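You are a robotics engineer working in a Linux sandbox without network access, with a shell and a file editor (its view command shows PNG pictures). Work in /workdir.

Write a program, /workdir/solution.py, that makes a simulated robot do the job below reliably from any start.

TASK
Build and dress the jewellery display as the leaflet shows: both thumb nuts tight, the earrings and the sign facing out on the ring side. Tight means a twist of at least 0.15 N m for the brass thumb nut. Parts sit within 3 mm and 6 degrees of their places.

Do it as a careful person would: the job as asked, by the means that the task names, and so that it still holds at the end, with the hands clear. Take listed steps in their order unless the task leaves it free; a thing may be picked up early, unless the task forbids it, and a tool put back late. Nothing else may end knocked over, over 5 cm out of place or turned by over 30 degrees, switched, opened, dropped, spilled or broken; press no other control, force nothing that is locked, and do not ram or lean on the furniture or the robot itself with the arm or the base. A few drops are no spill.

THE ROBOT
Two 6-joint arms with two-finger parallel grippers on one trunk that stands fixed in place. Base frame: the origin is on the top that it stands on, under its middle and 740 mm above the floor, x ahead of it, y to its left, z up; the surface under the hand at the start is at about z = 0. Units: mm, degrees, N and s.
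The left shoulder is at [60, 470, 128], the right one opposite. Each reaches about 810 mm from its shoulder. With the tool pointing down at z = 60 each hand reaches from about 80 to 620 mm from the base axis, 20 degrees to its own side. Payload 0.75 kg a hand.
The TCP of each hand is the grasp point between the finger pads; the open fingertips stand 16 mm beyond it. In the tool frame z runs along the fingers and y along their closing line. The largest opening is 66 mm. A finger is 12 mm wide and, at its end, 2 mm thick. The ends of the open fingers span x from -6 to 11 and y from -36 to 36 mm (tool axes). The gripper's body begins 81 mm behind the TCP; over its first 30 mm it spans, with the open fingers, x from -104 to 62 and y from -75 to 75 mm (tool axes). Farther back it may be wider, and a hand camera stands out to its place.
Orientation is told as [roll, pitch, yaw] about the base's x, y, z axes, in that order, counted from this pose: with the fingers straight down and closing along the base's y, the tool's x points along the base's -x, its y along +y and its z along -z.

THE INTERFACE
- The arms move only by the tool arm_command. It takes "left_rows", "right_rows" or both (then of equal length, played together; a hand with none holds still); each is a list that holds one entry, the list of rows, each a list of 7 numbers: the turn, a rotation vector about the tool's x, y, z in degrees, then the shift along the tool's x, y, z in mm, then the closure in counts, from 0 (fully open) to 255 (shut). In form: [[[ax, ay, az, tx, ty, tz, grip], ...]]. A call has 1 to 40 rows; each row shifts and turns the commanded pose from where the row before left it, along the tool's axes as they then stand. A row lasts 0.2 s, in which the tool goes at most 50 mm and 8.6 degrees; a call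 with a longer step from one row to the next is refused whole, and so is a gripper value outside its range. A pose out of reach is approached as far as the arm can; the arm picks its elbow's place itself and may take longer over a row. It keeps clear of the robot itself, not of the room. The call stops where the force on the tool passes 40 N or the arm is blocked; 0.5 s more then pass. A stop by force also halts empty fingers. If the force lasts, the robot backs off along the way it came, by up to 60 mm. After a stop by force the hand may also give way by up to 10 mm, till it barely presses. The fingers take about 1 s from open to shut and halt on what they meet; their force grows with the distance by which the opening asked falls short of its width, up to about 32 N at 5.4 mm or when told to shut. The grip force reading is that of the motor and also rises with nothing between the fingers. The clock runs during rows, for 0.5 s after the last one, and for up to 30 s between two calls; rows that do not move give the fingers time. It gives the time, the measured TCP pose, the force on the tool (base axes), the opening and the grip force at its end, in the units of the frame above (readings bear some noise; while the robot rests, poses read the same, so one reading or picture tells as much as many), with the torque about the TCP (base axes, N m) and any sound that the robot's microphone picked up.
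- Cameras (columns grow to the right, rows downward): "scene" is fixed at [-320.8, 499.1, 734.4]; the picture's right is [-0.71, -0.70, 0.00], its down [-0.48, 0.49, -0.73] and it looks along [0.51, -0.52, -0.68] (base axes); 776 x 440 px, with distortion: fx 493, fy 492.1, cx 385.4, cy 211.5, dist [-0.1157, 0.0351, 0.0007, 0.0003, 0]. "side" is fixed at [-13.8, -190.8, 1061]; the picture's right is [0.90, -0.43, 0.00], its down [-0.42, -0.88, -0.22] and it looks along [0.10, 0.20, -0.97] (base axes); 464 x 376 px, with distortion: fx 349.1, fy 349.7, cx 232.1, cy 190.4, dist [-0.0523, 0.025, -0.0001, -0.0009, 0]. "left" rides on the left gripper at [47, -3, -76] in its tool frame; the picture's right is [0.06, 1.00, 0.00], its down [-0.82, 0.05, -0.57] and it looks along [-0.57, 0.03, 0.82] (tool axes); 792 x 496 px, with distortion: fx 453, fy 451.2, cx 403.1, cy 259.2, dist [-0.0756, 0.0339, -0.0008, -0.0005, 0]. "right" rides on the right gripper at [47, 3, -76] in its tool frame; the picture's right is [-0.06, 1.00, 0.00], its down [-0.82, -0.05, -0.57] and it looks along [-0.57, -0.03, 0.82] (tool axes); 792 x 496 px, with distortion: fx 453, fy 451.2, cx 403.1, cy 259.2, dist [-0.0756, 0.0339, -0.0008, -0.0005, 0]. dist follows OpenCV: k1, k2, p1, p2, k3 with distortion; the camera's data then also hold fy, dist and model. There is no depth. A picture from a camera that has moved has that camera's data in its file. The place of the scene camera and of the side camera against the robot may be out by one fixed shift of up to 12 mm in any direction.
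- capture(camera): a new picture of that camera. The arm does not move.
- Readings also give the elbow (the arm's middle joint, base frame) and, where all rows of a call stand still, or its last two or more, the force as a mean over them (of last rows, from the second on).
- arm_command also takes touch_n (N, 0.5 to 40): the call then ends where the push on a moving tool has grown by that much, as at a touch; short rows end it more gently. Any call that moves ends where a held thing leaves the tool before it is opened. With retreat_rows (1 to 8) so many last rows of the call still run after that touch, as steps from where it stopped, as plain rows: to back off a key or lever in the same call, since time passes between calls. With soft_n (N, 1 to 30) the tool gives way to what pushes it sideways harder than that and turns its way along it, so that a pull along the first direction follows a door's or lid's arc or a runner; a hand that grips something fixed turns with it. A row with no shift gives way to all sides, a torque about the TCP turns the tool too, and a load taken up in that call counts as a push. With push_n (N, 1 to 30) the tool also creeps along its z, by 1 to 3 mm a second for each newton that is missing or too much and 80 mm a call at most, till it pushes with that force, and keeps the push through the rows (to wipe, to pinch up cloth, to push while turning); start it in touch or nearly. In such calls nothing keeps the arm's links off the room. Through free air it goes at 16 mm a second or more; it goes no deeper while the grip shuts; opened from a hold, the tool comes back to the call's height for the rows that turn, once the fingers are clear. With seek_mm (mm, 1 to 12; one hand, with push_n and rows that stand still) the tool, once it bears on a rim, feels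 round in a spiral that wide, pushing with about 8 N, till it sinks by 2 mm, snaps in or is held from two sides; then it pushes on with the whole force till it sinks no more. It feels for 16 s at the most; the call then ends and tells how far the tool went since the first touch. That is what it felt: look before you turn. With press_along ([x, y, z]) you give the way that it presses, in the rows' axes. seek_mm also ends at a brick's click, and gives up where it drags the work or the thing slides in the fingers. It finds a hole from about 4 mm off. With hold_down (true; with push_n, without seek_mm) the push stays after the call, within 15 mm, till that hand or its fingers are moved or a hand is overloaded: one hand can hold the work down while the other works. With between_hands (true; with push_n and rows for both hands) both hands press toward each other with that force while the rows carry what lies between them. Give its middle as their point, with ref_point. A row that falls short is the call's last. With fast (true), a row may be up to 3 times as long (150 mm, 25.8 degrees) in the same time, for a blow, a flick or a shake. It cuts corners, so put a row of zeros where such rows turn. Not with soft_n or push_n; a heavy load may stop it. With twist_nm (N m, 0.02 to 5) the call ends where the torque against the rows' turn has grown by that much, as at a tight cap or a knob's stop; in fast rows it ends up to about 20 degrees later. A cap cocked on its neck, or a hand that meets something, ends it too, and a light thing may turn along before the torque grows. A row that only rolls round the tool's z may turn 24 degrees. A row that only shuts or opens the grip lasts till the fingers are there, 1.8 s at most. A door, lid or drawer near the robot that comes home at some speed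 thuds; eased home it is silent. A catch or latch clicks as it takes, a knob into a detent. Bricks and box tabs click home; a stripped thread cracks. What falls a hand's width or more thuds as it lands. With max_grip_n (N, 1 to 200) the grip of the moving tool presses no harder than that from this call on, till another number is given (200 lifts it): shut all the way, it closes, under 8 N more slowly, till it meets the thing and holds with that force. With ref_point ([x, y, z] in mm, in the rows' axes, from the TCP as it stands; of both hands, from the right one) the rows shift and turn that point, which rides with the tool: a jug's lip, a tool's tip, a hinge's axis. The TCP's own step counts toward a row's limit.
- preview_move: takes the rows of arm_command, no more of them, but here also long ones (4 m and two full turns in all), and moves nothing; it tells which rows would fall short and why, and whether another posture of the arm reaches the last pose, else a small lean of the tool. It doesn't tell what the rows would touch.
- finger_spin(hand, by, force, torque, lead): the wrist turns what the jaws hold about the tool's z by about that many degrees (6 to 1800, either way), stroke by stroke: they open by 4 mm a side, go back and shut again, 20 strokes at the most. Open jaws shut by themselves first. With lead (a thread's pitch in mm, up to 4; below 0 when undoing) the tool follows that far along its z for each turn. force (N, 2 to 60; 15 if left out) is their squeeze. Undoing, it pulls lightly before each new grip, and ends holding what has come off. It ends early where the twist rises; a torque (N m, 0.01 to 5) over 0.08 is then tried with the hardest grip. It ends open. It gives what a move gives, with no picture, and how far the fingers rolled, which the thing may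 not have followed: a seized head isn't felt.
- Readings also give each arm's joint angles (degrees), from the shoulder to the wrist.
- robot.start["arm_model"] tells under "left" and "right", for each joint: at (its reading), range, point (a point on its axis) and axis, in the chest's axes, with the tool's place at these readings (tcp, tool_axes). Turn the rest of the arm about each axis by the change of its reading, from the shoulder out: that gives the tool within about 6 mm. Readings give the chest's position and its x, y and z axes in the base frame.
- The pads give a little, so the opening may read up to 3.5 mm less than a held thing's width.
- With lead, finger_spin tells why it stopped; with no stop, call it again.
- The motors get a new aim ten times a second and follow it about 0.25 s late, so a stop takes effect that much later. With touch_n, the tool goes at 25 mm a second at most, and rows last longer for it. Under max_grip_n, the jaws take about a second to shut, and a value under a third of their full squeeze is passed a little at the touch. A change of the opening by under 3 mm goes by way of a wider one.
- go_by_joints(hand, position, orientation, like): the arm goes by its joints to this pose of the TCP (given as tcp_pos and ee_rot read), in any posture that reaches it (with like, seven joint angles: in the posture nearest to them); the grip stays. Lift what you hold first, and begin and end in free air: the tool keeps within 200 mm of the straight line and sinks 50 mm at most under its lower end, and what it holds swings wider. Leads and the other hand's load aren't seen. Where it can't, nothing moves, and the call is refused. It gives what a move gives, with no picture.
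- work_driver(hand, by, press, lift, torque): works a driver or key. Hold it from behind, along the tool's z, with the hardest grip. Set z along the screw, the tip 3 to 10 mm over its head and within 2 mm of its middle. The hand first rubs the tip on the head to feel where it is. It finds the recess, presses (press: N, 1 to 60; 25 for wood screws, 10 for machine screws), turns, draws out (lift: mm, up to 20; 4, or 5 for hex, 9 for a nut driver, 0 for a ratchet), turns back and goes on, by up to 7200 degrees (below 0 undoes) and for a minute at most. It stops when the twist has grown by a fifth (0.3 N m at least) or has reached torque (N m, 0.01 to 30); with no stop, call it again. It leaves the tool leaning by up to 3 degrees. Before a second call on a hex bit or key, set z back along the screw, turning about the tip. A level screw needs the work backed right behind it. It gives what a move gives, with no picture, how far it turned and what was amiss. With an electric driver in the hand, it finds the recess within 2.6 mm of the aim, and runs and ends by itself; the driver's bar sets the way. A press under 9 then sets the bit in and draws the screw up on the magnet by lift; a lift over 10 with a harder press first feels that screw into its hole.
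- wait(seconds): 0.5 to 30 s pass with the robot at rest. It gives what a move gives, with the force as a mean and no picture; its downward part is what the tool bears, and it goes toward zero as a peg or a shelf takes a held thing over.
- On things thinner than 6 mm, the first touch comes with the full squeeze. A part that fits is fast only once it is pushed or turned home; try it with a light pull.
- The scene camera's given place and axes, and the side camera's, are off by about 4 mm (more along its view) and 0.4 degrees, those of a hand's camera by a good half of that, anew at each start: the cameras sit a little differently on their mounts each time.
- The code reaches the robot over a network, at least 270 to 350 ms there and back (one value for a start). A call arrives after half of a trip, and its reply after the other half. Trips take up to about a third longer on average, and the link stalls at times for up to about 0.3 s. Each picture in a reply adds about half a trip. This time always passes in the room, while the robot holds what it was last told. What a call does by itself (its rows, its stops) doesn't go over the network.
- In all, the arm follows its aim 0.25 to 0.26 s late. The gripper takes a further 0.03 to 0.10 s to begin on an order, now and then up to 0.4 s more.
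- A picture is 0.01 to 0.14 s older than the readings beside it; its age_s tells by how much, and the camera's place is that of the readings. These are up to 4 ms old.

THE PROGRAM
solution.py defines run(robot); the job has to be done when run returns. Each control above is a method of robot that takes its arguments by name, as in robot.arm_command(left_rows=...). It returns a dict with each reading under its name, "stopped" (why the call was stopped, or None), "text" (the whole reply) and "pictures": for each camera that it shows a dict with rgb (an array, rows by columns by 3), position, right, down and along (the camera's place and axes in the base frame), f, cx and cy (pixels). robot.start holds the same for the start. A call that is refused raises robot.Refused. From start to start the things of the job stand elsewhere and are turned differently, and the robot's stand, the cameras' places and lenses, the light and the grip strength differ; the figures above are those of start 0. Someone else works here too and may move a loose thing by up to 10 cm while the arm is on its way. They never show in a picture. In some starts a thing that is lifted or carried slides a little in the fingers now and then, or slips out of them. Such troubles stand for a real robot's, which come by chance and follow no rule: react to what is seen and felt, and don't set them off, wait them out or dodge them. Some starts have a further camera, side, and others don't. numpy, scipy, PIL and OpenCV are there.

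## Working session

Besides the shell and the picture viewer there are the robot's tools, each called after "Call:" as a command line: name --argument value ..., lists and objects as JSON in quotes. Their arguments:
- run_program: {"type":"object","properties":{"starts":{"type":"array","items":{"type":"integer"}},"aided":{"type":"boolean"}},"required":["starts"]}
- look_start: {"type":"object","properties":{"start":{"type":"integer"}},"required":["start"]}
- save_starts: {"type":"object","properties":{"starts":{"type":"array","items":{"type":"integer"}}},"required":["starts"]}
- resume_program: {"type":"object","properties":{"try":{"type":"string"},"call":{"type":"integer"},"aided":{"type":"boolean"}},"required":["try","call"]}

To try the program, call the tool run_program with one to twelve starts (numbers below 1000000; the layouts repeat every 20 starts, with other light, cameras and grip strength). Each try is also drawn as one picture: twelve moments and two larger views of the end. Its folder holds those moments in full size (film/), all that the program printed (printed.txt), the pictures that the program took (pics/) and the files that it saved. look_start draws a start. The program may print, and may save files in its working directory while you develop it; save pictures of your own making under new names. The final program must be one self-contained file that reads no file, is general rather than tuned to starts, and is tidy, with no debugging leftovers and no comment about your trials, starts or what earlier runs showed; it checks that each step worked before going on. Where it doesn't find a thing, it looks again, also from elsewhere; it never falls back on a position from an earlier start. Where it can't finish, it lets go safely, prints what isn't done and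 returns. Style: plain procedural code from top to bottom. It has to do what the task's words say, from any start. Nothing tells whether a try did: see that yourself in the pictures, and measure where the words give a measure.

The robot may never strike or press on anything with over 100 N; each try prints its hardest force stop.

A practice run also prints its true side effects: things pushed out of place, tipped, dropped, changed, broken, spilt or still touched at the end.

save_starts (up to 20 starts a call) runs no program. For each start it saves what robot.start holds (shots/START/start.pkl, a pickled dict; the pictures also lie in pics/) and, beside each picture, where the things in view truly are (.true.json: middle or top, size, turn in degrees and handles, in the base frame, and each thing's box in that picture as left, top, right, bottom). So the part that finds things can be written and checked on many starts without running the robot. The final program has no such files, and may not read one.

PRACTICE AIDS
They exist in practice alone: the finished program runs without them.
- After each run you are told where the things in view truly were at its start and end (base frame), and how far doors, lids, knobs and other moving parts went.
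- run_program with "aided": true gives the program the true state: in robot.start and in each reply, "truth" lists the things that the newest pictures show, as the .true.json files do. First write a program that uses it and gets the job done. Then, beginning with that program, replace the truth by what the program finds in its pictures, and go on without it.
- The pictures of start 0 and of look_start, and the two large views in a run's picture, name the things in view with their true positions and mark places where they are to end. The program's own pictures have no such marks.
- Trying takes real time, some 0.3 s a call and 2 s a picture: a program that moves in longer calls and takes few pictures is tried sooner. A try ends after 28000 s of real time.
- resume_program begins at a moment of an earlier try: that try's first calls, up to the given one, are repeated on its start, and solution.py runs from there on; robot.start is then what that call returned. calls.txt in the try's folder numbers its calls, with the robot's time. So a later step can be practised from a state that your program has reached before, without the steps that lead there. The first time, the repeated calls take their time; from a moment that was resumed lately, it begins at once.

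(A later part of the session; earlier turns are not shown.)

```bash
cd /workdir; cat src/h_handle.py
```

```text
# ---------------------------------------------------------------------------
# Picking parts up and setting them in
# ---------------------------------------------------------------------------

SLIDES = np.array([shift(x, 0, z) @ turn(Y, angle)          # of a part between the pads
                   for x, z, angle in product(range(-12, 13, 4), range(-8, 21, 4), range(-30, 31, 6))])


def shown(thing, pictures):
    return max(support(thing, [picture])[0] for picture in pictures) > 0.3


def measure(hands, things, loose=None):
    """Fit the things to new pictures from these hands; give those, and the map from the room to the first hand."""
    pictures = [look(hand) for hand in hands]
    told = hands[0].pose
    match(things, pictures, hands, loose)
    if things[0] is hands[0].held and not shown(things[0], pictures):
        sweep(things[0], pictures, SLIDES @ things[0].pose, 0, 1)
        match(things, pictures, hands)
    log("measure", *[to_twist(inv(tool_pose(h, h.joints)) @ h.pose)[:3] for h in hands], *["| " + " ".join("%s %.2f/%.2f" % (t.kind, *support(t, [p])) for t in things) for p in pictures])
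    snapshot("measure", pictures, things)
    return [keep(picture) for picture in pictures], told @ inv(hands[0].pose)


def confirm(things, pictures):
    for thing in things:
        if not shown(thing, pictures):
            raise Trouble("the %s isn't where it was expected" % thing.kind)


def sight_grip(hand, part, grip):
    """Look at a part, or for an edge-on card at its slot; give the tool pose at which this hand has that grip on it."""
    things = carriers(part) if part.kind in CARDS and part.on else [part, *carriers(part)]
    pictures, to_hand = measure([hand], things)
    confirm(things[:1], pictures)
    note_pose(hand, hand.reading)
    return to_hand @ world(place_of(part)) @ grip


def reach_for(part, way):
    """Bring the open fingers round the part; give the tool pose that was aimed at."""
    hand, grip = way.hand, way.turn @ way.grip
    stand_back(other_hand(hand))
    hand.closure = 0
    travel_to(hand, world(way.seat) @ grip @ shift(z=-standoff(part)))
    goal = sight_grip(hand, part, grip)
    hand.closure = closure_for(way.opening)
    settle(hand, within_reach(hand, goal @ shift(z=22 - standoff(part))), PADS, 2)
    glide(hand, goal, 40)
    for attempt in range(3):
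        goal = sight_grip(hand, part, grip)
        log("at grip", to_twist(inv(goal) @ hand.pose))
        if attempt == 2 or np.abs(carry(hand.pose - goal, PADS)).max() < (3 if hand.force[2] > BEARING else 1.3):
            return goal
        settle(hand, goal, PADS, 1.0)


def draw_away(part, way):
    set_fingers(way.hand, closure_for(way.opening))
    glide(way.hand, within_reach(way.hand, way.hand.pose @ shift(z=-standoff(part))), 50)
    set_fingers(way.hand, 0)


def pick_up(part, way):
    hand, goal = way.hand, reach_for(part, way)
    if hand.force[2] > BEARING / 2:
        relax(hand, 0)
    set_fingers(hand, 255)
    log("gripped", part.name, hand.width, DEV.reply[hand.name + "_gripper_force"])
    if not -3.5 < hand.width - HOLDS[part.kind].width < 2:
        set_fingers(hand, closure_for(way.opening))
        raise Trouble("the fingers didn't close on the %s as they should" % part.kind)
    hand.held, hand.taken = part, way
    part.on, part.pose = hand.pinch, inv(world(hand.pinch)) @ goal @ inv(way.grip)
    square_to_pads(hand)
    glide(hand, shift(z=way.seat.depth + 8) @ hand.pose, 20)
    glide(hand, within_reach(hand, shift(z=20) @ hand.pose), 50)
    log("lifted", hand.width)


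def bring_watcher(holder, part, postures):
    """Bring the free hand to where its camera sees the most of the part and of the base; give the hands that look."""
    hand = other_hand(holder)
    near = 130 + 0.9 * part.shape.radius
    options = viewpoints(hand, [world(part)[:3, 3]], (near, near + 130), (35, 75), 12000, postures)[:80]
    scores = []
    for joints in options:
        picture = imagined_picture(hand, joints)
        picture.screens += JOB.things + holder.body
        own, rest = (edges_in_view(thing, picture) for thing in (part, JOB.base))
        scores.append((own.length @ own.seen) * own.seen.mean() * (0.2 + rest.seen.mean()))
    log("watcher", len(options), max(scores, default=0))
    hand.closure = 0
    for joints in options[np.argsort(-np.array(scores) / (1 + 0.03 * effort(hand, options)))[:4]]:
        route = plan_route(hand, joints, 3)
        if route:
            follow(hand, route)
            return [holder, hand]
    return [holder]


def watch_with_both(part):
    for hand in sorted(JOB.hands, key=lambda one: one.pose[2, 3]):
        bring_watcher(other_hand(hand), part, [other_hand(hand).joints])


def landmarks(seat):
    """The things by which a seat is sighted: those that carry it, and the posts and shelf that stand with it."""
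    beneath = carriers(seat)
    return [thing for thing in JOB.things if thing in beneath
            or thing.kind in ("post", "shelf") and JOB.base in beneath and rides_on(thing, JOB.base)]


def tool_over(way, height, stance=np.eye(4)):
    """The tool pose that holds the part at that height over its seat."""
    return shift(z=height) @ world(way.seat) @ stance @ way.turn @ inv(way.hand.pinch.pose @ way.hand.held.pose)


def corner_first(part, way):
    """The stances in which a card dips one corner into its slot, slides to that end and straightens up.

    It is the corner away from the hand, toward which pressing drives the card, if the arm reaches that far.
    """
    for corner, _, _ in sorted(HOLDS[part.kind].ends, key=lambda end: -way.grip[:3, 2] @ end):
        stances = [shift(corner + slide * np.sign(corner)) @ turn(Y, np.degrees(rise / corner)) @ shift(-corner)
                   for slide, rise in ((-3, 3.2), (-3, 3.2), (3, 3.2), (2, 2))]
        if joint_margin(arm_joints(way.hand, tool_over(way, way.seat.depth + 8, stances[0]))) > 2:
            break
    return stances


def line_up(part, way, hands, stance):
    """Hold the part just over its seat, as the cameras see the two; give its ends and the map to the hand."""
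    hand, things = way.hand, [part, *landmarks(way.seat)]
    for attempt in range(5):
        pictures, to_hand = measure(hands, things)
        confirm([part] + [thing for thing in things if thing.on is None], pictures)
        ends = carry(hand.pinch.pose @ part.pose, HOLDS[part.kind].ends)
        goal = to_hand @ tool_over(way, way.seat.depth, stance)
        miss = landing_miss(hand, goal, ends)
        log("in hand", to_twist(inv(PINCH) @ hand.pinch.pose @ part.pose @ way.grip @ PINCH), "miss", miss)
        if attempt == 4 or attempt > 0 and miss < 1.2:
            return ends, to_hand
        settle(hand, goal, ends, 0.8, 7)


def press_home(part, way, hands):
    """Lower the part into its seat and press it, wiggling it if it catches; if it stays out, lift it and try again."""
    hand, seat = way.hand, way.seat
    stances = corner_first(part, way) if part.kind in JOB.slots else [np.eye(4)]
    for _ in range(5):
        ends, to_hand = line_up(part, way, hands, stances[0])
        lower(hand, to_hand @ tool_over(way, seat.depth - 4, stances[0]), ends)
        log("entered", to_twist(inv(to_hand @ world(seat) @ way.turn) @ world(part)), hand.force)
        for sunk, stance in zip((5.5, 6.5, 10), stances[1:]):
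            glide(hand, to_hand @ tool_over(way, seat.depth - sunk, stance), 8)
            log("slid", to_twist(inv(to_hand @ world(seat) @ way.turn) @ world(part)), hand.force)
        glide(hand, to_hand @ tool_over(way, max(seat.depth - 9, -6)), 15)
        if height_over(seat, part, to_hand) > max(seat.depth - 4, 1.2):
            log("caught", to_twist(inv(to_hand @ world(seat) @ way.turn) @ world(part)), hand.force)
            glide(hand, to_hand @ tool_over(way, seat.depth - 8), 1.2, 4)
        if height_over(seat, part, to_hand) < seat.depth - 3:
            glide(hand, to_hand @ tool_over(way, -6), 15)
        log("pressed", to_twist(inv(to_hand @ world(seat) @ way.turn) @ world(part)), hand.force)
        relax(hand)
        _, to_hand = measure(hands, [part, *landmarks(seat)])
        log("seen", to_twist(inv(world(seat) @ way.turn) @ world(part)), hand.force)
        if height_over(seat, part, np.eye(4)) < np.clip(seat.depth / 2, 2.5, 6):
            return
        note_pose(hand, hand.reading)
        glide(hand, shift(z=seat.depth + 10 - height_over(seat, part, to_hand)) @ hand.pose, 20)
    raise Trouble("the %s doesn't go into its place" % part.kind)


def height_over(seat, part, to_hand):
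    return (world(part) - to_hand @ world(seat))[2, 3]


def let_go(part, way):
    way.hand.held = None
    part.on, part.pose = (way.seat, np.eye(4)) if way.seat.on else (None, way.seat.pose)
    draw_away(part, way)


def check_seating(part, hands):
    """See that a part sits as it should. If these hands' cameras don't show it, look again from elsewhere."""
    seat = part.on
    if not shown(part, measure(hands, [part, *landmarks(seat)], part)[0]):
        watch_with_both(part)
        if not shown(part, measure(JOB.hands, [part, *landmarks(seat)], part)[0]):
            lose(part)
            raise Trouble("the %s isn't in its place" % part.kind)
    log("placed", part.name, to_twist(part.pose))
    log_truth(part)
    if norm(part.pose[:3, 3]) > 4.5 or lean(part.pose) > (11 if part.kind in CARDS else 6):
        attach(part, make_seat(seat.on, seat.pose @ part.pose, seat.depth))
        raise Trouble("the %s doesn't sit right" % part.kind)


def set_in(part, way):
    hand, seat = way.hand, way.seat
    travel_to(hand, tool_over(way, seat.depth + 22))
    leaving = within_reach(hand, tool_over(way, 0) @ shift(z=[0, -standoff(part)]))
    hands = bring_watcher(hand, part, [hand.joints, *arm_joints(hand, leaving)])
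    press_home(part, way, hands)
    let_go(part, way)
    if rides_on(part, JOB.base):
        check_seating(part, hands)


def put_back(hand):
    """Return a held part to where it was taken. If that can't be done by sight, let it go just over that place."""
    part, way = hand.held, hand.taken
    try:
        set_in(part, way)
    except Trouble:
        if hand.held:
            travel_to(hand, tool_over(way, way.seat.depth + 22))
            glide(hand, tool_over(way, 1.8 * way.seat.depth), 15)
            let_go(part, way)


def move_part(part, moves):
    for taking, leaving in moves:
        log("PLAN", part.name, taking.hand.name, taking.cost, leaving.cost, 180 - lean(taking.grip), "relay" * (leaving is not moves[-1][1]))
        pick_up(part, taking)
        set_in(part, leaving)


def stand_upright(card):
    """With loose fingers, tip a card back so that its foot slides to the slot's front wall, then raise it against that.

    From anywhere else in the slot it would sag forward under its earrings.
    """
    way = easiest_way(card)
    way.opening = 50
    goal = reach_for(card, way)
    set_fingers(way.hand, closure_for(5))
    for backward in (7.8, -2):
        glide(way.hand, shift(*backward * world(card.on)[:3, 1]) @ goal, 6)
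        log("led", backward, (way.hand.pose - goal)[:3, 3] @ world(card.on)[:3, :3], way.hand.width, way.hand.force)
    draw_away(card, way)


# ---------------------------------------------------------------------------
# Tightening a nut
# ---------------------------------------------------------------------------

PITCH, NUT_OPENING = 1.0, 46.0
STROKES, STROKE = 7, 305.0              # these bring a nut down to just short of the shelf
TIGHT, TWIST_AIM = 0.15, 0.195          # N m


def roll(hand, angle, step):
    """Turn the wrist alone by that angle, in steps of that size; give the torque against a clockwise turn."""
    send(hand, np.linspace(hand.target, hand.target + [0, 0, 0, 0, 0, angle], int(abs(angle) / step) + 2)[1:])
    return -hand.torque @ hand.reading[:3, 2]


def nearest_hand(thing):
    return min(JOB.hands, key=lambda hand: norm(hand.shoulder - world(thing)[:3, 3]))


def draw_near(post):
    """If the wrist couldn't stand upright over a post, as turning its nut needs, pull the base nearer by that post."""
    hand, base = nearest_hand(post), JOB.base
    ways = (np.array([hand.shoulder, base.pose[:3, 3]]) - world(post)[:3, 3]) * [[1, 1, 0], [-1, -1, 0]]
    course = [0.7, 0.3] / norm(ways, axis=1) @ ways         # partly lengthways, so that the base turns little
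    pulls = [shift(*length * course / norm(course)) for length in (38, 28, 18)]
    pulls = [pull for pull in pulls if all(gaps_to(thing, carry(pull @ base.pose, base.shape.points)).min() > 15
                                           for thing in others_than(base))]
    slant = 180 - lean(within_reach(hand, world(post) @ shift(z=NUT_START) @ grip_on("nut")))
    log("slant", slant, len(pulls))
    if slant > 5 and pulls:
        way = easiest_way(post)
        reach_for(post, way)
        set_fingers(way.hand, 255)
        glide(way.hand, pulls[0] @ way.hand.pose, 12)
        log("pulled", pulls[0][:2, 3], way.hand.force, way.hand.width)
        base.pose = pulls[0] @ base.pose
        relax(way.hand)
        draw_away(post, way)
        take_stock()
        watch_with_both(post)
        check_seating(post, JOB.hands)


def nut_grip(hand, nut, off_axis):
    """The grip from above for the start of a stroke, with the nut that far from the wrist's axis."""
    grip = shift(z=3) @ grip_on("nut") @ shift(PINCH[0, 3] - off_axis)
    return turn(Z, arm_joints(hand, within_reach(hand, world(nut.on) @ grip))[5] + STROKE / 2) @ grip


def come_down_on(hand, nut):
    grip = nut_grip(hand, nut, 0)
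    hand.closure = closure_for(NUT_OPENING)
    travel_to(hand, world(nut.on) @ grip @ shift(z=-standoff(nut)))
    glide(hand, within_reach(hand, sight_grip(hand, nut, grip) @ shift(z=-12)), 30)


def lift_off(hand, height):
    set_fingers(hand, closure_for(NUT_OPENING))
    glide(hand, within_reach(hand, hand.pose @ shift(z=-height)), 40)


def grip_anew(hand, nut, off_axis):
    """Open the fingers, turn the wrist back, centre the fingers on the nut and shut them."""
    if hand.width < HOLDS["nut"].width - 3:
        lift_off(hand, standoff(nut))
        come_down_on(hand, nut)
    elif hand.closure == 255:
        lift_off(hand, 12)
        roll(hand, -STROKE / 2 - hand.target[5], 23)
    goal = within_reach(hand, sight_grip(hand, nut, nut_grip(hand, nut, off_axis)))
    glide(hand, goal, 20)
    log("at nut", to_twist(inv(goal) @ hand.pose), 180 - lean(goal))
    if np.abs(carry(inv(goal) @ hand.pose, PADS) - PADS).max() > 1.8:
        settle(hand, goal, PADS, 1.3)
    set_fingers(hand, 255)
    relax(hand, 0)


def draw_tight(hand, friction):
    """Turn the nut on in small steps; give the most twist that it took, beyond that of its free run."""
    twists, most = [0, 0], 0
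    while most < TWIST_AIM and len(twists) < 30 and hand.width > HOLDS["nut"].width - 3:
        twists.append(roll(hand, 3, 2) - friction)
        most = max(most, np.mean(twists[-3:]))
    log("twists", friction, twists, most, hand.width)
    return most


def tighten(nut, free_run):
    """Run the nut down its stud with strokes of the wrist, noting the twist of each in the list; then draw it tight."""
    hand = nearest_hand(nut)
    stand_back(other_hand(hand))
    come_down_on(hand, nut)
    while len(free_run) < STROKES:
        grip_anew(hand, nut, 1.5)
        free_run.append(roll(hand, STROKE, 12))
        nut.on.pose = nut.on.pose @ shift(z=-STROKE / 360 * PITCH)
        log("stroke", hand.joints[5], free_run[-1], hand.width, nut.on.pose[2, 3], hand.force)
    most = 0
    for _ in range(6):
        grip_anew(hand, nut, 2.8)
        most = max(most, draw_tight(hand, np.median(free_run)))
        if most > TIGHT + 0.02:
            break
    lift_off(hand, standoff(nut))
    log_truth(nut)
    if most < TIGHT:
        raise Trouble("a nut doesn't come tight")
```

```bash
cd /workdir; cat src/i_job.py src/g_grips.py
```

```text
# ---------------------------------------------------------------------------
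# The job
# ---------------------------------------------------------------------------

def clear_hands():
    """Put back what is held, open the fingers and draw both hands away."""
    for hand in JOB.hands:
        if hand.held:
            put_back(hand)
        elif hand.closure > closure_for(10):
            set_fingers(hand, closure_for(hand.width + 24))
    for hand in sorted(JOB.hands, key=lambda one: -one.pose[2, 3]):
        stand_back(hand)
        set_fingers(hand, 0)


def persist(step, *arguments):
    """Do a step; when it goes wrong, clear the hands, see where everything is now and do it again."""
    for attempt in range(4):
        try:
            if attempt:
                clear_hands()
                for hand in JOB.hands:
                    take_charge(hand)
                if JOB.base in JOB.things:
                    take_stock()
            return step(*arguments)
        except (Trouble, ValueError, JOB.robot.Refused) as trouble:     # a search with no result gives a ValueError
            log("TROUBLE", trouble, traceback.format_exc() * (type(trouble) is not Trouble))
            snapshot("trouble")
            JOB.troubles += 1
            if attempt == 3 or JOB.troubles > 10:
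                raise Trouble(str(trouble)) from trouble
            print("Trying again:", trouble)


def occupant(seat):
    return next((thing for thing in JOB.things if thing.on is seat), None)


def fill_next(wanted):
    """Fill the first empty seat that the arms can reach. A part that sits askew in it is set in anew."""
    loose = [thing for thing in JOB.things if all(thing.on is not seat for _, seat in wanted)]
    empty = [(kind, seat) for kind, seat in wanted if not occupant(seat)]
    for kind, seat in empty:
        parts = [part for part in loose if part.kind == kind]
        askew = [part for part in parts if norm((world(part) - world(seat))[:3, 3]) < 20]
        moves, part = min(((plan_moves(part, seat), part) for part in askew or parts), key=lambda p: cost_of(p[0]))
        if cost_of(moves) < np.inf:
            move_part(part, moves)
            snapshot("installed")
            return
    if empty:
        raise Trouble("no hand can bring the %s to its place" % empty[0][0])


def install(wanted):
    """Fill seats, each given as (kind of part, seat); give the parts set in."""
    while not all(occupant(seat) for _, seat in wanted):
        persist(fill_next, wanted)
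    return [occupant(seat) for _, seat in wanted]


def fetch_out(part, wanted):
    """Move a part to an open spot if it could hardly be reached once the wanted ones stand in their seats."""
    present = JOB.things
    JOB.things = present + [make_thing("planned", kind, world(seat)) for kind, seat in wanted]
    cost = min(way.cost for way in ways_at(part, place_of(part)))
    spots = stations(part)
    JOB.things = present
    log("fetch", part.name, cost)
    if cost > 30 and spots:
        takings = ways_at(part, place_of(part))
        moves = min(([best_move(takings, ways_at(part, spot))] for spot in spots), key=cost_of)
        if cost_of(moves) < np.inf:
            move_part(part, moves)


def straighten(cards):
    """Stand the cards upright in their slots, and see that they stay so."""
    leaning = cards
    for _ in range(4):
        for card in leaning:
            stand_upright(card)
        watch_with_both(cards[1])
        pictures, _ = measure(JOB.hands, cards + landmarks(cards[1].on))
        log("leans", *[lean(card.pose) for card in cards])
        confirm(cards, pictures)
        leaning = [card for card in cards if lean(card.pose) > 3.5]
        if not leaning:
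            return
    raise Trouble("the %s keeps leaning" % leaning[0].kind)


def build(undone):
    """Go through the leaflet's steps, striking each off the list when it is done."""
    for hand in JOB.hands:
        take_charge(hand)
    base = JOB.base
    find_leaflet(first_pictures())
    JOB.things.append(JOB.leaflet)
    persist(calibrate, base)
    JOB.things.append(base)
    persist(take_stock)

    cones = install([("cone", make_seat(base, shift(*at, 19), 7)) for at in HOLES])
    undone.remove("cones")
    install([(stone, make_seat(cone, shift(z=12), 42)) for stone, cone in zip(RINGS, cones)])
    undone.remove("rings")
    install([("sign", make_seat(base, shift(*SIGN_SLOT, 16), 10))])
    undone.remove("sign")

    frame = [("post", make_seat(base, shift(*at, 10), 16)) for at in SOCKETS]
    frame.append(("shelf", make_seat(base, shift(0, SOCKETS[0][1], 10 + POST_BODY), 24)))
    for nut in [thing for thing in JOB.things if thing.kind == "nut"]:
        persist(fetch_out, nut, frame)
    for post in install(frame[:2]):
        persist(draw_near, post)
    posts = install(frame[:2])              # anew, should the pull have unseated one
    undone.remove("posts")
    shelf, = install(frame[2:])
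    undone.remove("shelf")
    nuts = install([("nut", make_seat(post, shift(z=NUT_START), 2)) for post in posts])
    undone.remove("nuts")
    for nut in nuts:
        persist(tighten, nut, [])
        snapshot("installed")
    undone.remove("tightening the nuts")

    slots = [make_seat(shelf, shift(x, 0, 6), 10) for x in CARD_SLOTS]
    for stone in CARDS:
        JOB.slots[stone] += slots
    cards = install(list(zip(CARDS, slots)))
    undone.remove("earring cards")
    persist(straighten, cards)
    undone.remove("straightening the cards")


def run(robot):
    set_up(robot)
    undone = ["cones", "rings", "sign", "posts", "shelf", "nuts", "tightening the nuts", "earring cards",
              "straightening the cards", "clearing the hands"]
    try:
        build(undone)
    except (Trouble, robot.Refused) as trouble:
        print("Giving up:", trouble)
    for _ in range(3):
        try:
            clear_hands()
            undone.remove("clearing the hands")
            break
        except (Trouble, ValueError, robot.Refused) as trouble:
            print("While clearing the hands:", trouble)
    print("Not done: " + ", ".join(undone) if undone else "The display is built and dressed.")


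# ---------------------------------------------------------------------------
# Choosing grips
# ---------------------------------------------------------------------------

def make_hold(width, height, symmetry, half=0):
    """A part's width between the fingers, the height of the pinch, the turn that leaves it alike, its half length."""
    return Record(width=width, height=height, turns=turn(Z, np.arange(0.0, 360, symmetry)),
                  sides=(0, 180) if symmetry == 360 else (0,), ends=[[-half, 0, 0], [half, 0, 0]])


HOLDS = {
    "cone": make_hold(16, 22, 15), "sign": make_hold(3, 33, 360, 35), "post": make_hold(20, 55, 90, 10),
    "shelf": make_hold(36, 6.5, 180, 112), "nut": make_hold(25, 7.5, 15),
    **{stone: make_hold(24.6, 5, 15) for stone in RINGS}, **{stone: make_hold(1.6, 55, 360, 23) for stone in CARDS},
}
PADS = [PINCH[:3, 3]]


def grip_on(kind, side=0, tilt=0):
    """A tool pose, in a part's frame, by which the part can be held."""
    return shift(z=HOLDS[kind].height) @ turn(Z, side) @ turn(Y, tilt) @ DOWN @ inv(PINCH)


def standoff(part):
    """How far the tool backs off till the fingers are clear of the part."""
    return part.shape.corners[:, 2].max() - HOLDS[part.kind].height + 35 + 25 * (part.kind in RINGS)


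def carriers(node):
    return [thing for thing in JOB.things if rides_on(node.on, thing)]


def toppled(part):
    return lean(world(part)) > 45


def place_of(part):
    return part.on or make_seat(None, part.pose, 0)


def best_way(hand, grip, part, seat):
    """How awkward it is to take or leave a part at a seat with this grip, with the best turn and opening for it."""
    hold, way = HOLDS[part.kind], Record(hand=hand, grip=grip, seat=seat, cost=np.inf)
    poses = world(seat) @ hold.turns @ grip
    joints = arm_joints(hand, np.array([poses, shift(z=seat.depth + 8) @ poses,
                                        within_reach(hand, poses @ shift(z=-standoff(part)))]))
    margin = joint_margin(joints).min(0)
    able = np.flatnonzero((margin > 2) & (np.ptp(joints, axis=0).max(1) < 50))
    for spare in (24, 10) if len(able) else ():
        opening, posture = hold.width + spare, joints[0, able]
        room = clearance(hand, posture, opening, skip=[part, *carriers(seat)], floor=-20).clip(0.1, 30)
        gaps = clearance(hand, joints[:, able].reshape(-1, 6), opening, skip=[part]).reshape(3, -1).min(0)
        costs = 40 / margin[able] + 60 / room + 120 / spare + (posture[:, 3] / 50) ** 2
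        costs[(gaps <= 0) | (room < 1.5)] = np.inf
        if costs.min() < way.cost:
            way.cost, way.turn, way.opening = costs.min(), hold.turns[able[costs.argmin()]], opening
    way.cost += ((180 - lean(grip)) / 20) ** 2
    return way


def ways_at(part, seat):
    tilts = range(30, 103, 6) if toppled(part) else range(-48, 49, 6)
    return [best_way(hand, grip_on(part.kind, side, tilt), part, seat)
            for hand, side, tilt in product(JOB.hands, HOLDS[part.kind].sides, tilts)]


def easiest_way(part):
    way = min(ways_at(part, part.on), key=lambda one: one.cost)
    if way.cost == np.inf:
        raise Trouble("no hand reaches the %s" % part.kind)
    return way


def cost_of(moves):
    return sum(way.cost for move in moves for way in move)


def best_move(takings, leavings):
    return min(zip(takings, leavings), key=lambda move: cost_of([move]))


def stations(part):
    """Free seats where a part can be left for a new grip: slots for cards, else open spots of the table."""
    if part.kind in JOB.slots:
        free = [slot for slot in JOB.slots[part.kind] if all(
            thing is part or norm((world(thing) - world(slot))[:3, 3]) > 4 for thing in JOB.things)]
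        return [make_seat(slot.on, slot.pose @ turn(Z, angle), slot.depth) for slot in free for angle in (0, 180)]
    ends = np.linspace(*part.shape.corners[[0, -1]] * [0, 0, 1] if toppled(part) else HOLDS[part.kind].ends, 7)
    stance = turn(Z, 180) @ LYING[part.kind] if toppled(part) else turn(Z, heading(JOB.base.pose))
    poses = shift(*TABLE_SPOTS[:, :2].T) @ stance
    room = np.min([gaps_to(thing, carry(poses, ends)).min(1) for thing in JOB.things if thing is not part], 0)
    costs = norm(TABLE_SPOTS[:, :2] - [220, 0], axis=1) - 4 * room.clip(max=70)
    return [make_seat(None, poses[k], 0) for k in np.argsort(costs) if room[k] > 40][:24:3]


def plan_moves(part, seat):
    """The easiest moves, each a way to take the part and a way to leave it, that bring it to the seat."""
    takings, leavings = ways_at(part, place_of(part)), ways_at(part, seat)
    plans = [[best_move(takings, leavings)]]
    if cost_of(plans[0]) > 70:
        for station in stations(part):
            between = ways_at(part, station)
            plans.append([best_move(takings, between), best_move(between, leavings)])
    return min(plans, key=cost_of)
```

```bash
cd /workdir; cat src/c_vision.py; cat src/y_dev.py
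```

```text
# ---------------------------------------------------------------------------
# Pictures, and fitting shapes to them
# ---------------------------------------------------------------------------

def tint(rgb):
    logs = np.log(rgb + 4.0)
    return np.stack([logs[..., 0] - logs[..., 1], logs[..., 2] - logs[..., 1], logs[..., 1]], -1)


def table_tint(rgb):
    """The table's colour as this camera renders it: that of the bluest of the bright pixels."""
    tints = tint(cv2.resize(rgb, None, fx=0.125, fy=0.125, interpolation=cv2.INTER_AREA)).reshape(-1, 3)
    tints = tints[tints[:, 2] > np.percentile(tints[:, 2], 95) - 0.5]
    blueness = tints[:, 1] - tints[:, 0]
    tints = tints[blueness > np.percentile(blueness, 97) - 0.08]
    return np.r_[np.median(tints[:, :2], 0), np.percentile(tints[:, 2], 80)]


def likeness(tints, colour):
    """How well tints, counted from the table's, match a colour (its number in COLOURS), from 0 to 1."""
    ranges = np.moveaxis(np.array(list(COLOURS.values()), np.float32)[colour], -1, 0)
    middle, half = (ranges[1::2] + ranges[::2]) / 2, (ranges[1::2] - ranges[::2]) / 2
    hue, saturation = np.degrees(np.arctan2(tints[..., 1], tints[..., 0])), np.hypot(tints[..., 0], tints[..., 1])
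    beyond = ((np.abs(wrapped(hue - middle[0])) - half[0]) * saturation / 2.0,
              (np.abs(saturation - middle[1]) - half[1]) / 0.05, (np.abs(tints[..., 2] - middle[2]) - half[2]) / 0.2)
    return np.exp(-sum(excess.clip(min=0) ** 2 for excess in beyond))


def make_picture(data, white, pose, on=None):
    return Record(rgb=data["rgb"], white=white, pose=pose, on=on, screens=[], maps={},
                  focal=np.array([data["f"], data.get("fy", data["f"])]),
                  centre=np.array([data["cx"], data["cy"]]), dist=data.get("dist", [0] * 5))


def to_pixels(picture, points):
    """Pixels of points given in the base frame, and whether each is within the picture."""
    x, y, z = np.moveaxis(carry(inv(world(picture)), points), -1, 0)
    x, y = x / np.maximum(z, 1), y / np.maximum(z, 1)
    k1, k2, p1, p2, _ = picture.dist
    r = np.minimum(x * x + y * y, 2)
    gain = 1 + k1 * r + k2 * r * r
    pixels = np.stack([x * gain + 2 * p1 * x * y + p2 * (r + 2 * x * x),
                       y * gain + 2 * p2 * x * y + p1 * (r + 2 * y * y)], -1) * picture.focal + picture.centre
    size = np.array(picture.rgb.shape[1::-1])
    return pixels, (z > 10) & (np.abs(pixels - size / 2) < size / 2 - 4).all(-1)


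def sample(image, pixels):
    pixels = pixels.astype(np.float32)
    return cv2.remap(image, pixels[..., 0], pixels[..., 1], cv2.INTER_LINEAR, borderMode=cv2.BORDER_REPLICATE)


def hidden_by(thing, eye, points, margin):
    """Which points the thing, grown by the margin, hides from the eye."""
    into = inv(world(thing))
    eye, points = carry(into, [eye])[0], carry(into, points)
    sight = (points - eye) / norm(points - eye, axis=1, keepdims=True)
    near = norm(np.cross(sight, thing.shape.middle - eye), axis=1) < thing.shape.radius + 3
    hidden = np.zeros(len(points), bool)
    for planes in thing.shape.hulls if near.any() else ():
        at_eye = planes[:, :3] @ eye + planes[:, 3] - margin
        at_point = points[near] @ planes[:, :3].T + planes[:, 3] - margin
        crossing = at_eye / (at_eye - at_point + 1e-9)
        enter = np.where(at_eye > 0, np.where(at_point > 0, 2, crossing), 0).max(1)
        leave = np.where((at_eye <= 0) & (at_point > 0), crossing, 1).min(1)
        hidden[near] |= enter < leave
    return hidden


def edges_in_view(thing, picture, depth=np.inf, screened=True):
    """The thing's outline, its sharp edges at least that many pixels inside it, and which points can be seen."""
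    shape, pose, eye = thing.shape, world(thing), world(picture)[:3, 3]
    facing = np.einsum("nfk,nk->nf", shape.faces, carry(inv(pose), [eye]) - shape.points) > 0
    outline = facing[:, 0] != facing[:, 1]
    index = np.flatnonzero(outline | (facing[:, 0] & shape.sharp & (depth < np.inf)))
    index = index[~hidden_by(thing, eye, carry(pose, shape.probes[index]), -0.05)]
    points, outline = carry(pose, shape.points[index]), outline[index]
    pixels, seen = to_pixels(picture, points)
    along = to_pixels(picture, points + 0.1 * shape.along[index] @ pose[:3, :3].T)[0] - pixels
    outward = to_pixels(picture, points + 0.1 * shape.outward[index] @ pose[:3, :3].T)[0] - pixels
    normals = along[:, ::-1] * [1, -1] / (norm(along, axis=1, keepdims=True) + 1e-9)
    normals *= np.where((normals * outward).sum(1) < 0, -1, 1)[:, None]
    if outline.any():
        nearest = np.flatnonzero(outline)[cdist(pixels, pixels[outline]).argmin(1)]
        seen &= outline | (np.abs(((pixels - pixels[nearest]) * normals[nearest]).sum(1)) > depth)
    for other in picture.screens if screened else ():
        if other.name != thing.name and seen.any():
            seen[seen] = ~hidden_by(other, eye, points[seen], 0.8)
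    return Record(points=points, pixels=pixels, normals=normals, seen=seen, outline=outline,
                  length=(10 * norm(along, axis=1)).clip(max=20), colour=shape.colour[index])


def edge_candidates(thing, picture, reach):
    """For each edge point in sight, the likeliest steps in the picture within reach (pixels) across the edge."""
    view = edges_in_view(thing, picture, max(4, reach / 3))
    edges = Record(**{key: value[view.seen] for key, value in vars(view).items()})
    count = len(edges.points)
    edges.share = edges.length @ edges.outline / (view.length @ view.outline + 1e-6)
    edges.offsets = edges.weights = np.zeros((count, 4))
    if count == 0:
        return edges
    steps = np.arange(-reach - 3, reach + 4)
    across = edges.pixels[:, None] + steps[:, None] * edges.normals[:, None]
    aside = (edges.normals[:, ::-1] * [1, -1])[:, None]
    image = picture.rgb.astype(np.float32)
    profile = np.mean([sample(image, across + k * aside) for k in (-1.5, -0.5, 0.5, 1.5)], 0)
    slope = norm(profile[:, 3:-1] - profile[:, 1:-3], axis=2)
    before, peak, after = slope[:, :-2], slope[:, 1:-1], slope[:, 2:]
    contrast = (peak / (0.07 * profile[:, 3:-3].mean(2) + 3)) ** 2
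    tints = tint(profile) - picture.white
    own, table = likeness(tints, edges.colour[:, None]), likeness(tints, list(COLOURS).index("table"))
    change = np.maximum(own[:, :-6] * (1 - 0.6 * own[:, 6:]), 0.7 * (table[:, 6:] - table[:, :-6]))
    plausible = np.where(edges.outline[:, None], change, 1 - np.maximum(table[:, 6:], table[:, :-6]))
    weights = ((peak >= before) & (peak > after)) * contrast / (1 + contrast) * (0.15 + 0.85 * plausible)
    offsets = steps[3:-3] + 0.5 * (before - after) / np.minimum(before - 2 * peak + after, -1e-3)
    best = np.argsort(-weights, 1)[:, :4]
    edges.weights = np.take_along_axis(weights, best, 1)
    edges.offsets = np.where(edges.weights > 0, np.take_along_axis(offsets, best, 1), 0)
    return edges


def edge_rates(edges, thing, picture, free):
    """How many pixels each edge point moves across its edge for each twist component of each free node."""
    nudged = to_pixels(picture, edges.points[:, None] + 0.01 * np.eye(3))[0]
    gradient = ((nudged - edges.pixels[:, None]) * edges.normals[:, None]).sum(2) * 100
    columns = []
    for node, _ in free:
        pose = world(node)
        local = gradient @ pose[:3, :3]
        sign = int(rides_on(thing, node)) - int(rides_on(picture, node))
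        columns.append(sign * np.c_[local, np.radians(np.cross(carry(inv(pose), edges.points), local))])
    return np.hstack(columns)


def fit(things, pictures, free, reaches):
    """Move the free nodes, each a (node, spread of its twist), till the things' edges lie on the pictures'.

    Several guesses within the spread are refined side by side, and the one that explains most edges wins.
    """
    spread = np.concatenate([sd for _, sd in free]).astype(float)
    origins = [node.pose for node, _ in free]
    state, information = np.zeros(len(spread)), np.eye(len(spread))
    random = np.random.default_rng(0)
    for reach in reaches:
        found = [(edge_candidates(thing, picture, reach), thing, picture) for thing in things for picture in pictures]
        rates = np.vstack([edge_rates(*entry, free) for entry in found]) * spread
        if len(rates) < 6:
            break
        offsets = np.vstack([edges.offsets for edges, _, _ in found]) + (rates @ state)[:, None]
        weights = np.vstack([edges.weights for edges, _, _ in found])
        worth = np.concatenate([edges.length.clip(max=8) / 8 * np.where(edges.outline, 1, 0.5 if reach > 3 else 0.03)
                                for edges, _, _ in found])
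        scatter = random.normal(size=(40 if reach > 3 else 1, len(spread)))
        scatter *= np.minimum(1.5, 0.5 * reach / (np.sqrt((rates ** 2).mean(0)) + 1e-9))
        scatter[0] = 0
        guesses = state + scatter
        for blur in np.geomspace(max(1.2, reach / 4), 1.2 if reach > 7 else 0.7, 9):
            misses = offsets - (guesses @ rates.T)[..., None]
            belief = weights * np.exp(-0.5 * (misses / blur) ** 2)
            total = belief.sum(2) + 0.1
            pull = belief * (worth / total)[..., None] / blur ** 2
            normal = np.swapaxes(rates * pull.sum(2)[..., None], 1, 2) @ rates + np.eye(len(spread))
            guesses = np.linalg.solve(normal, ((pull * offsets).sum(2) @ rates)[..., None])[..., 0]
        best = np.argmax(np.log(total) @ worth - 0.5 * (guesses ** 2).sum(1))
        state, information = guesses[best], normal[best]
        for (node, _), origin, twist in zip(free, origins, (state * spread).reshape(-1, 6)):
            node.pose = origin @ from_twist(twist)
    return inv(information) * np.outer(spread, spread)


def support(thing, pictures):
    """The share of the thing's outline in sight that the pictures bear out, and how much of it is in sight."""
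    found = [edge_candidates(thing, picture, 3) for picture in pictures]
    borne = sum((e.weights * (np.abs(e.offsets) < 1.6)).max(1) @ (e.length * e.outline) for e in found)
    return borne / (sum(e.length @ e.outline for e in found) + 10), max(e.share for e in found)


def blind_map(picture):
    """1 where the picture shows the room, 0 where a gripper is in the way."""
    if "clear" not in picture.maps:
        size = picture.rgb.shape[1::-1]
        grid = np.stack(np.meshgrid(np.arange(4.0, size[0], 8), np.arange(4.0, size[1], 8)), -1)
        rays = cv2.undistortPoints(((grid - picture.centre) / picture.focal).reshape(-1, 1, 2), np.eye(3),
                                   np.array(picture.dist, float))[:, 0]
        points = carry(world(picture), 450 * np.c_[rays, np.ones(len(rays))])
        hidden = np.any([hidden_by(screen, world(picture)[:3, 3], points, 0.8)
                         for screen in picture.screens if screen.kind == "gripper"], 0)
        picture.maps["clear"] = cv2.resize(np.uint8(~hidden).reshape(grid.shape[:2]), size)
    return picture.maps["clear"]


def colour_map(picture, colour):
    if colour not in picture.maps:
        tints = tint(cv2.GaussianBlur(picture.rgb.astype(np.float32), (0, 0), 0.8)) - picture.white.astype(np.float32)
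        picture.maps[colour] = (255 * cv2.GaussianBlur(likeness(tints, colour), (0, 0), 0.8)).astype(np.uint8)
    return picture.maps[colour]


def contrast_scores(thing, pictures, shifts, band):
    """For each shift of the thing, how much more of its colour lies just inside its outline than just outside."""
    gained, sighted = np.zeros(len(shifts)), np.zeros(len(shifts))
    corners = carry(world(thing), thing.shape.points[::len(thing.shape.points) // 12]) + shifts[::11, None]
    for picture in pictures:
        if not to_pixels(picture, corners)[1].any():
            continue
        view = edges_in_view(thing, picture, screened=False)
        lengths = np.cumsum(view.length)
        if not view.outline.any():
            continue
        chosen = np.searchsorted(lengths, (np.arange(40) + 0.5) / 40 * lengths[-1])
        pixels, seen = to_pixels(picture, view.points[chosen] + shifts[:, None])
        seen = seen * sample(blind_map(picture), pixels)
        step = view.normals[chosen] * band * picture.focal[0] / norm(view.points.mean(0) - world(picture)[:3, 3])
        for colour in set(view.colour[chosen]):
            own, image = view.colour[chosen] == colour, colour_map(picture, colour)
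            inside, outside = (sample(image, pixels[:, own] + k * step[own]) / 255 for k in (-1, 1.3))
            gained += ((inside - outside) * seen[:, own]).sum(1) / 40
        sighted += seen.mean(1)
    return gained / (sighted + 0.2)


def footing(thing):
    """A point under the thing's middle, a little above what it rests on."""
    middle, corners = carry(thing.pose, [thing.shape.middle]), carry(thing.pose, thing.shape.corners)
    return np.c_[middle[:, :2], corners[:, 2].min() + 7]


def sweep(thing, pictures, poses, span, step, avoid=()):
    """Put the thing where its colours match best, within the span of one of the poses; give that match."""
    line = np.arange(-(span // step), span // step + 1) * step
    shifts = np.array(list(product(line, line, [0])), float)
    results = []
    for thing.pose in poses:
        scores = contrast_scores(thing, pictures, shifts, max(1.6, 0.6 * step))
        places = footing(thing) + shifts
        for other in avoid:
            if norm(world(other)[:2, 3] - thing.pose[:2, 3]) < 2 * (span + other.shape.radius):
                scores[gaps_to(other, places) < 6] = -1
        results.append((scores.max(), shift(*shifts[scores.argmax()]) @ thing.pose))
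    score, thing.pose = max(results, key=lambda result: result[0])
    return score


import pickle, time, traceback, io
np.set_printoptions(suppress=True, linewidth=250, precision=2)
DEV = Record(file=None, clock=0, pics={}, npic=0, ncall=0, nsnap=0, truth=None, quiet=False, keep=[])
def log(*a):
    s = "%6.1f c%d p%d " % (DEV.clock, DEV.ncall, DEV.npic) + " ".join("%.2f" % v if isinstance(v, (float, np.floating)) else str(np.array(v) if isinstance(v, (list, tuple)) else v) for v in a)
    if DEV.file: DEV.file.write(s + "\n"); DEV.file.flush()
    elif not DEV.quiet: print(s)
class Saver(pickle.Pickler):
    def persistent_id(self, o):
        if isinstance(o, Proxy): return ("robot", 0)
        if isinstance(o, np.ndarray) and o.ndim >= 2 and o.dtype == np.uint8:
            return ("rgb", DEV.pics.get(o[::40, ::40].tobytes(), None)) if o.ndim == 3 else ("map", 0)
        if isinstance(o, Record) and hasattr(o, "hulls"):
            for k, v in SHAPES.items():
                if v is o: return ("shape", k)
def snapshot(tag, *extra):
    if DEV.file:
        DEV.nsnap += 1
        with open("snap%03d.pkl" % DEV.nsnap, "wb") as f: Saver(f).dump((JOB, extra))
        log("SNAP", DEV.nsnap, tag)
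class Proxy:
    def __init__(self, robot):
        self.r, self.start, self.Refused = robot, robot.start, robot.Refused
        for c, p in robot.start.get("pictures", {}).items(): DEV.pics[p["rgb"][::40, ::40].tobytes()] = c
        self.known = {}; self.f = open("trace.txt", "w"); self.g = open("replies.pkl", "wb")
        pickle.dump(("start", {k: v for k, v in robot.start.items() if k != "pictures"}), self.g)
    def __getattr__(self, name):
        def call(**kw):
            r = getattr(self.r, name)(**kw)
            DEV.ncall += 1
            DEV.clock = r.get("clock", DEV.clock)
            DEV.truth = r.get("truth", DEV.truth)
            DEV.reply = r
            pickle.dump((name, dict({k: v for k, v in r.items() if k != "pictures"}, kw=kw)), self.g); self.g.flush()
            for c, p in r.get("pictures", {}).items():
                DEV.pics[p["rgb"][::40, ::40].tobytes()] = DEV.npic; DEV.npic += 1
            h = "left" if "left_rows" in kw else "right" if "right_rows" in kw else kw.get("hand")
            odd = [l for l in r["text"].split("\n") if not l.startswith(("clock", "left_", "right_", "chest", "left joints", "right joints", "stops so far"))]
            self.f.write("%d %.1f %s %s %s %s\n" % (DEV.ncall, DEV.clock, name, {k: len(v[0]) if "_rows" in k and k != "retreat_rows" else v for k, v in kw.items()},
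                [r.get(h + k) for k in ("_tcp_pos", "_ee_rot", "_wrist_force", "_wrist_torque", "_width", "_gripper_force")] if h else "", odd if h else "")); self.f.flush()
            for t in r.get("truth") or []:
                c = np.array(t["centre"]); K = self.known.setdefault(t["name"], [])
                if DEV.ncall > 90 and min([norm(c - k) for k in K] + [99]) > 5 and min(norm(c - r.get(hd.name + "_tcp_pos", hd.pose[:3, 3])) for hd in JOB.hands) > 70: log("MOVED", t["name"], c, t["yaw"], t["tilt"])
                if min([norm(c - k) for k in K] + [99]) > 2: K.append(c)
            if h and odd: log("NOTE", name, h, " | ".join(odd)[:400])
            return r
        return call
def restore(robot, blob):
    import base64, zlib
    class U(pickle.Unpickler):
        def persistent_load(self, k):
            if k[0] == "shape": return SHAPES[k[1]]
            if k[0] == "rgb": return np.zeros((496, 792, 3), np.uint8)
    vars(JOB).update(vars(U(io.BytesIO(zlib.decompress(base64.b64decode(blob)))).load()[0]))
    JOB.robot = robot
    for h in JOB.hands: note_pose(h, h.reading)
def log_truth(part):
    T = [t for t in DEV.truth or [] if isinstance(t, dict)]
    B = [t for t in T if t["name"] == "display base"]
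    if B:
        B = shift(*B[0]["centre"][:2]) @ turn(Z, B[0]["yaw"])
        for t in T:
            c = carry(inv(B), [t["centre"]])[0]
            if part.kind in t["name"] and abs(c[0]) < 140 and abs(c[1]) < 65:
                log("TRUTH", t["name"], c, wrapped(t["yaw"] - heading(B)), {k: v for k, v in t.items() if k == "tilt"})
def wrap(fn):
    def run(robot):
        DEV.file = open("log.txt", "w")
        try: fn(Proxy(robot))
        except Exception: log(traceback.format_exc()); print(traceback.format_exc()[-200:]); snapshot("crash")
        log("END cpu", time.process_time())
    return run
```

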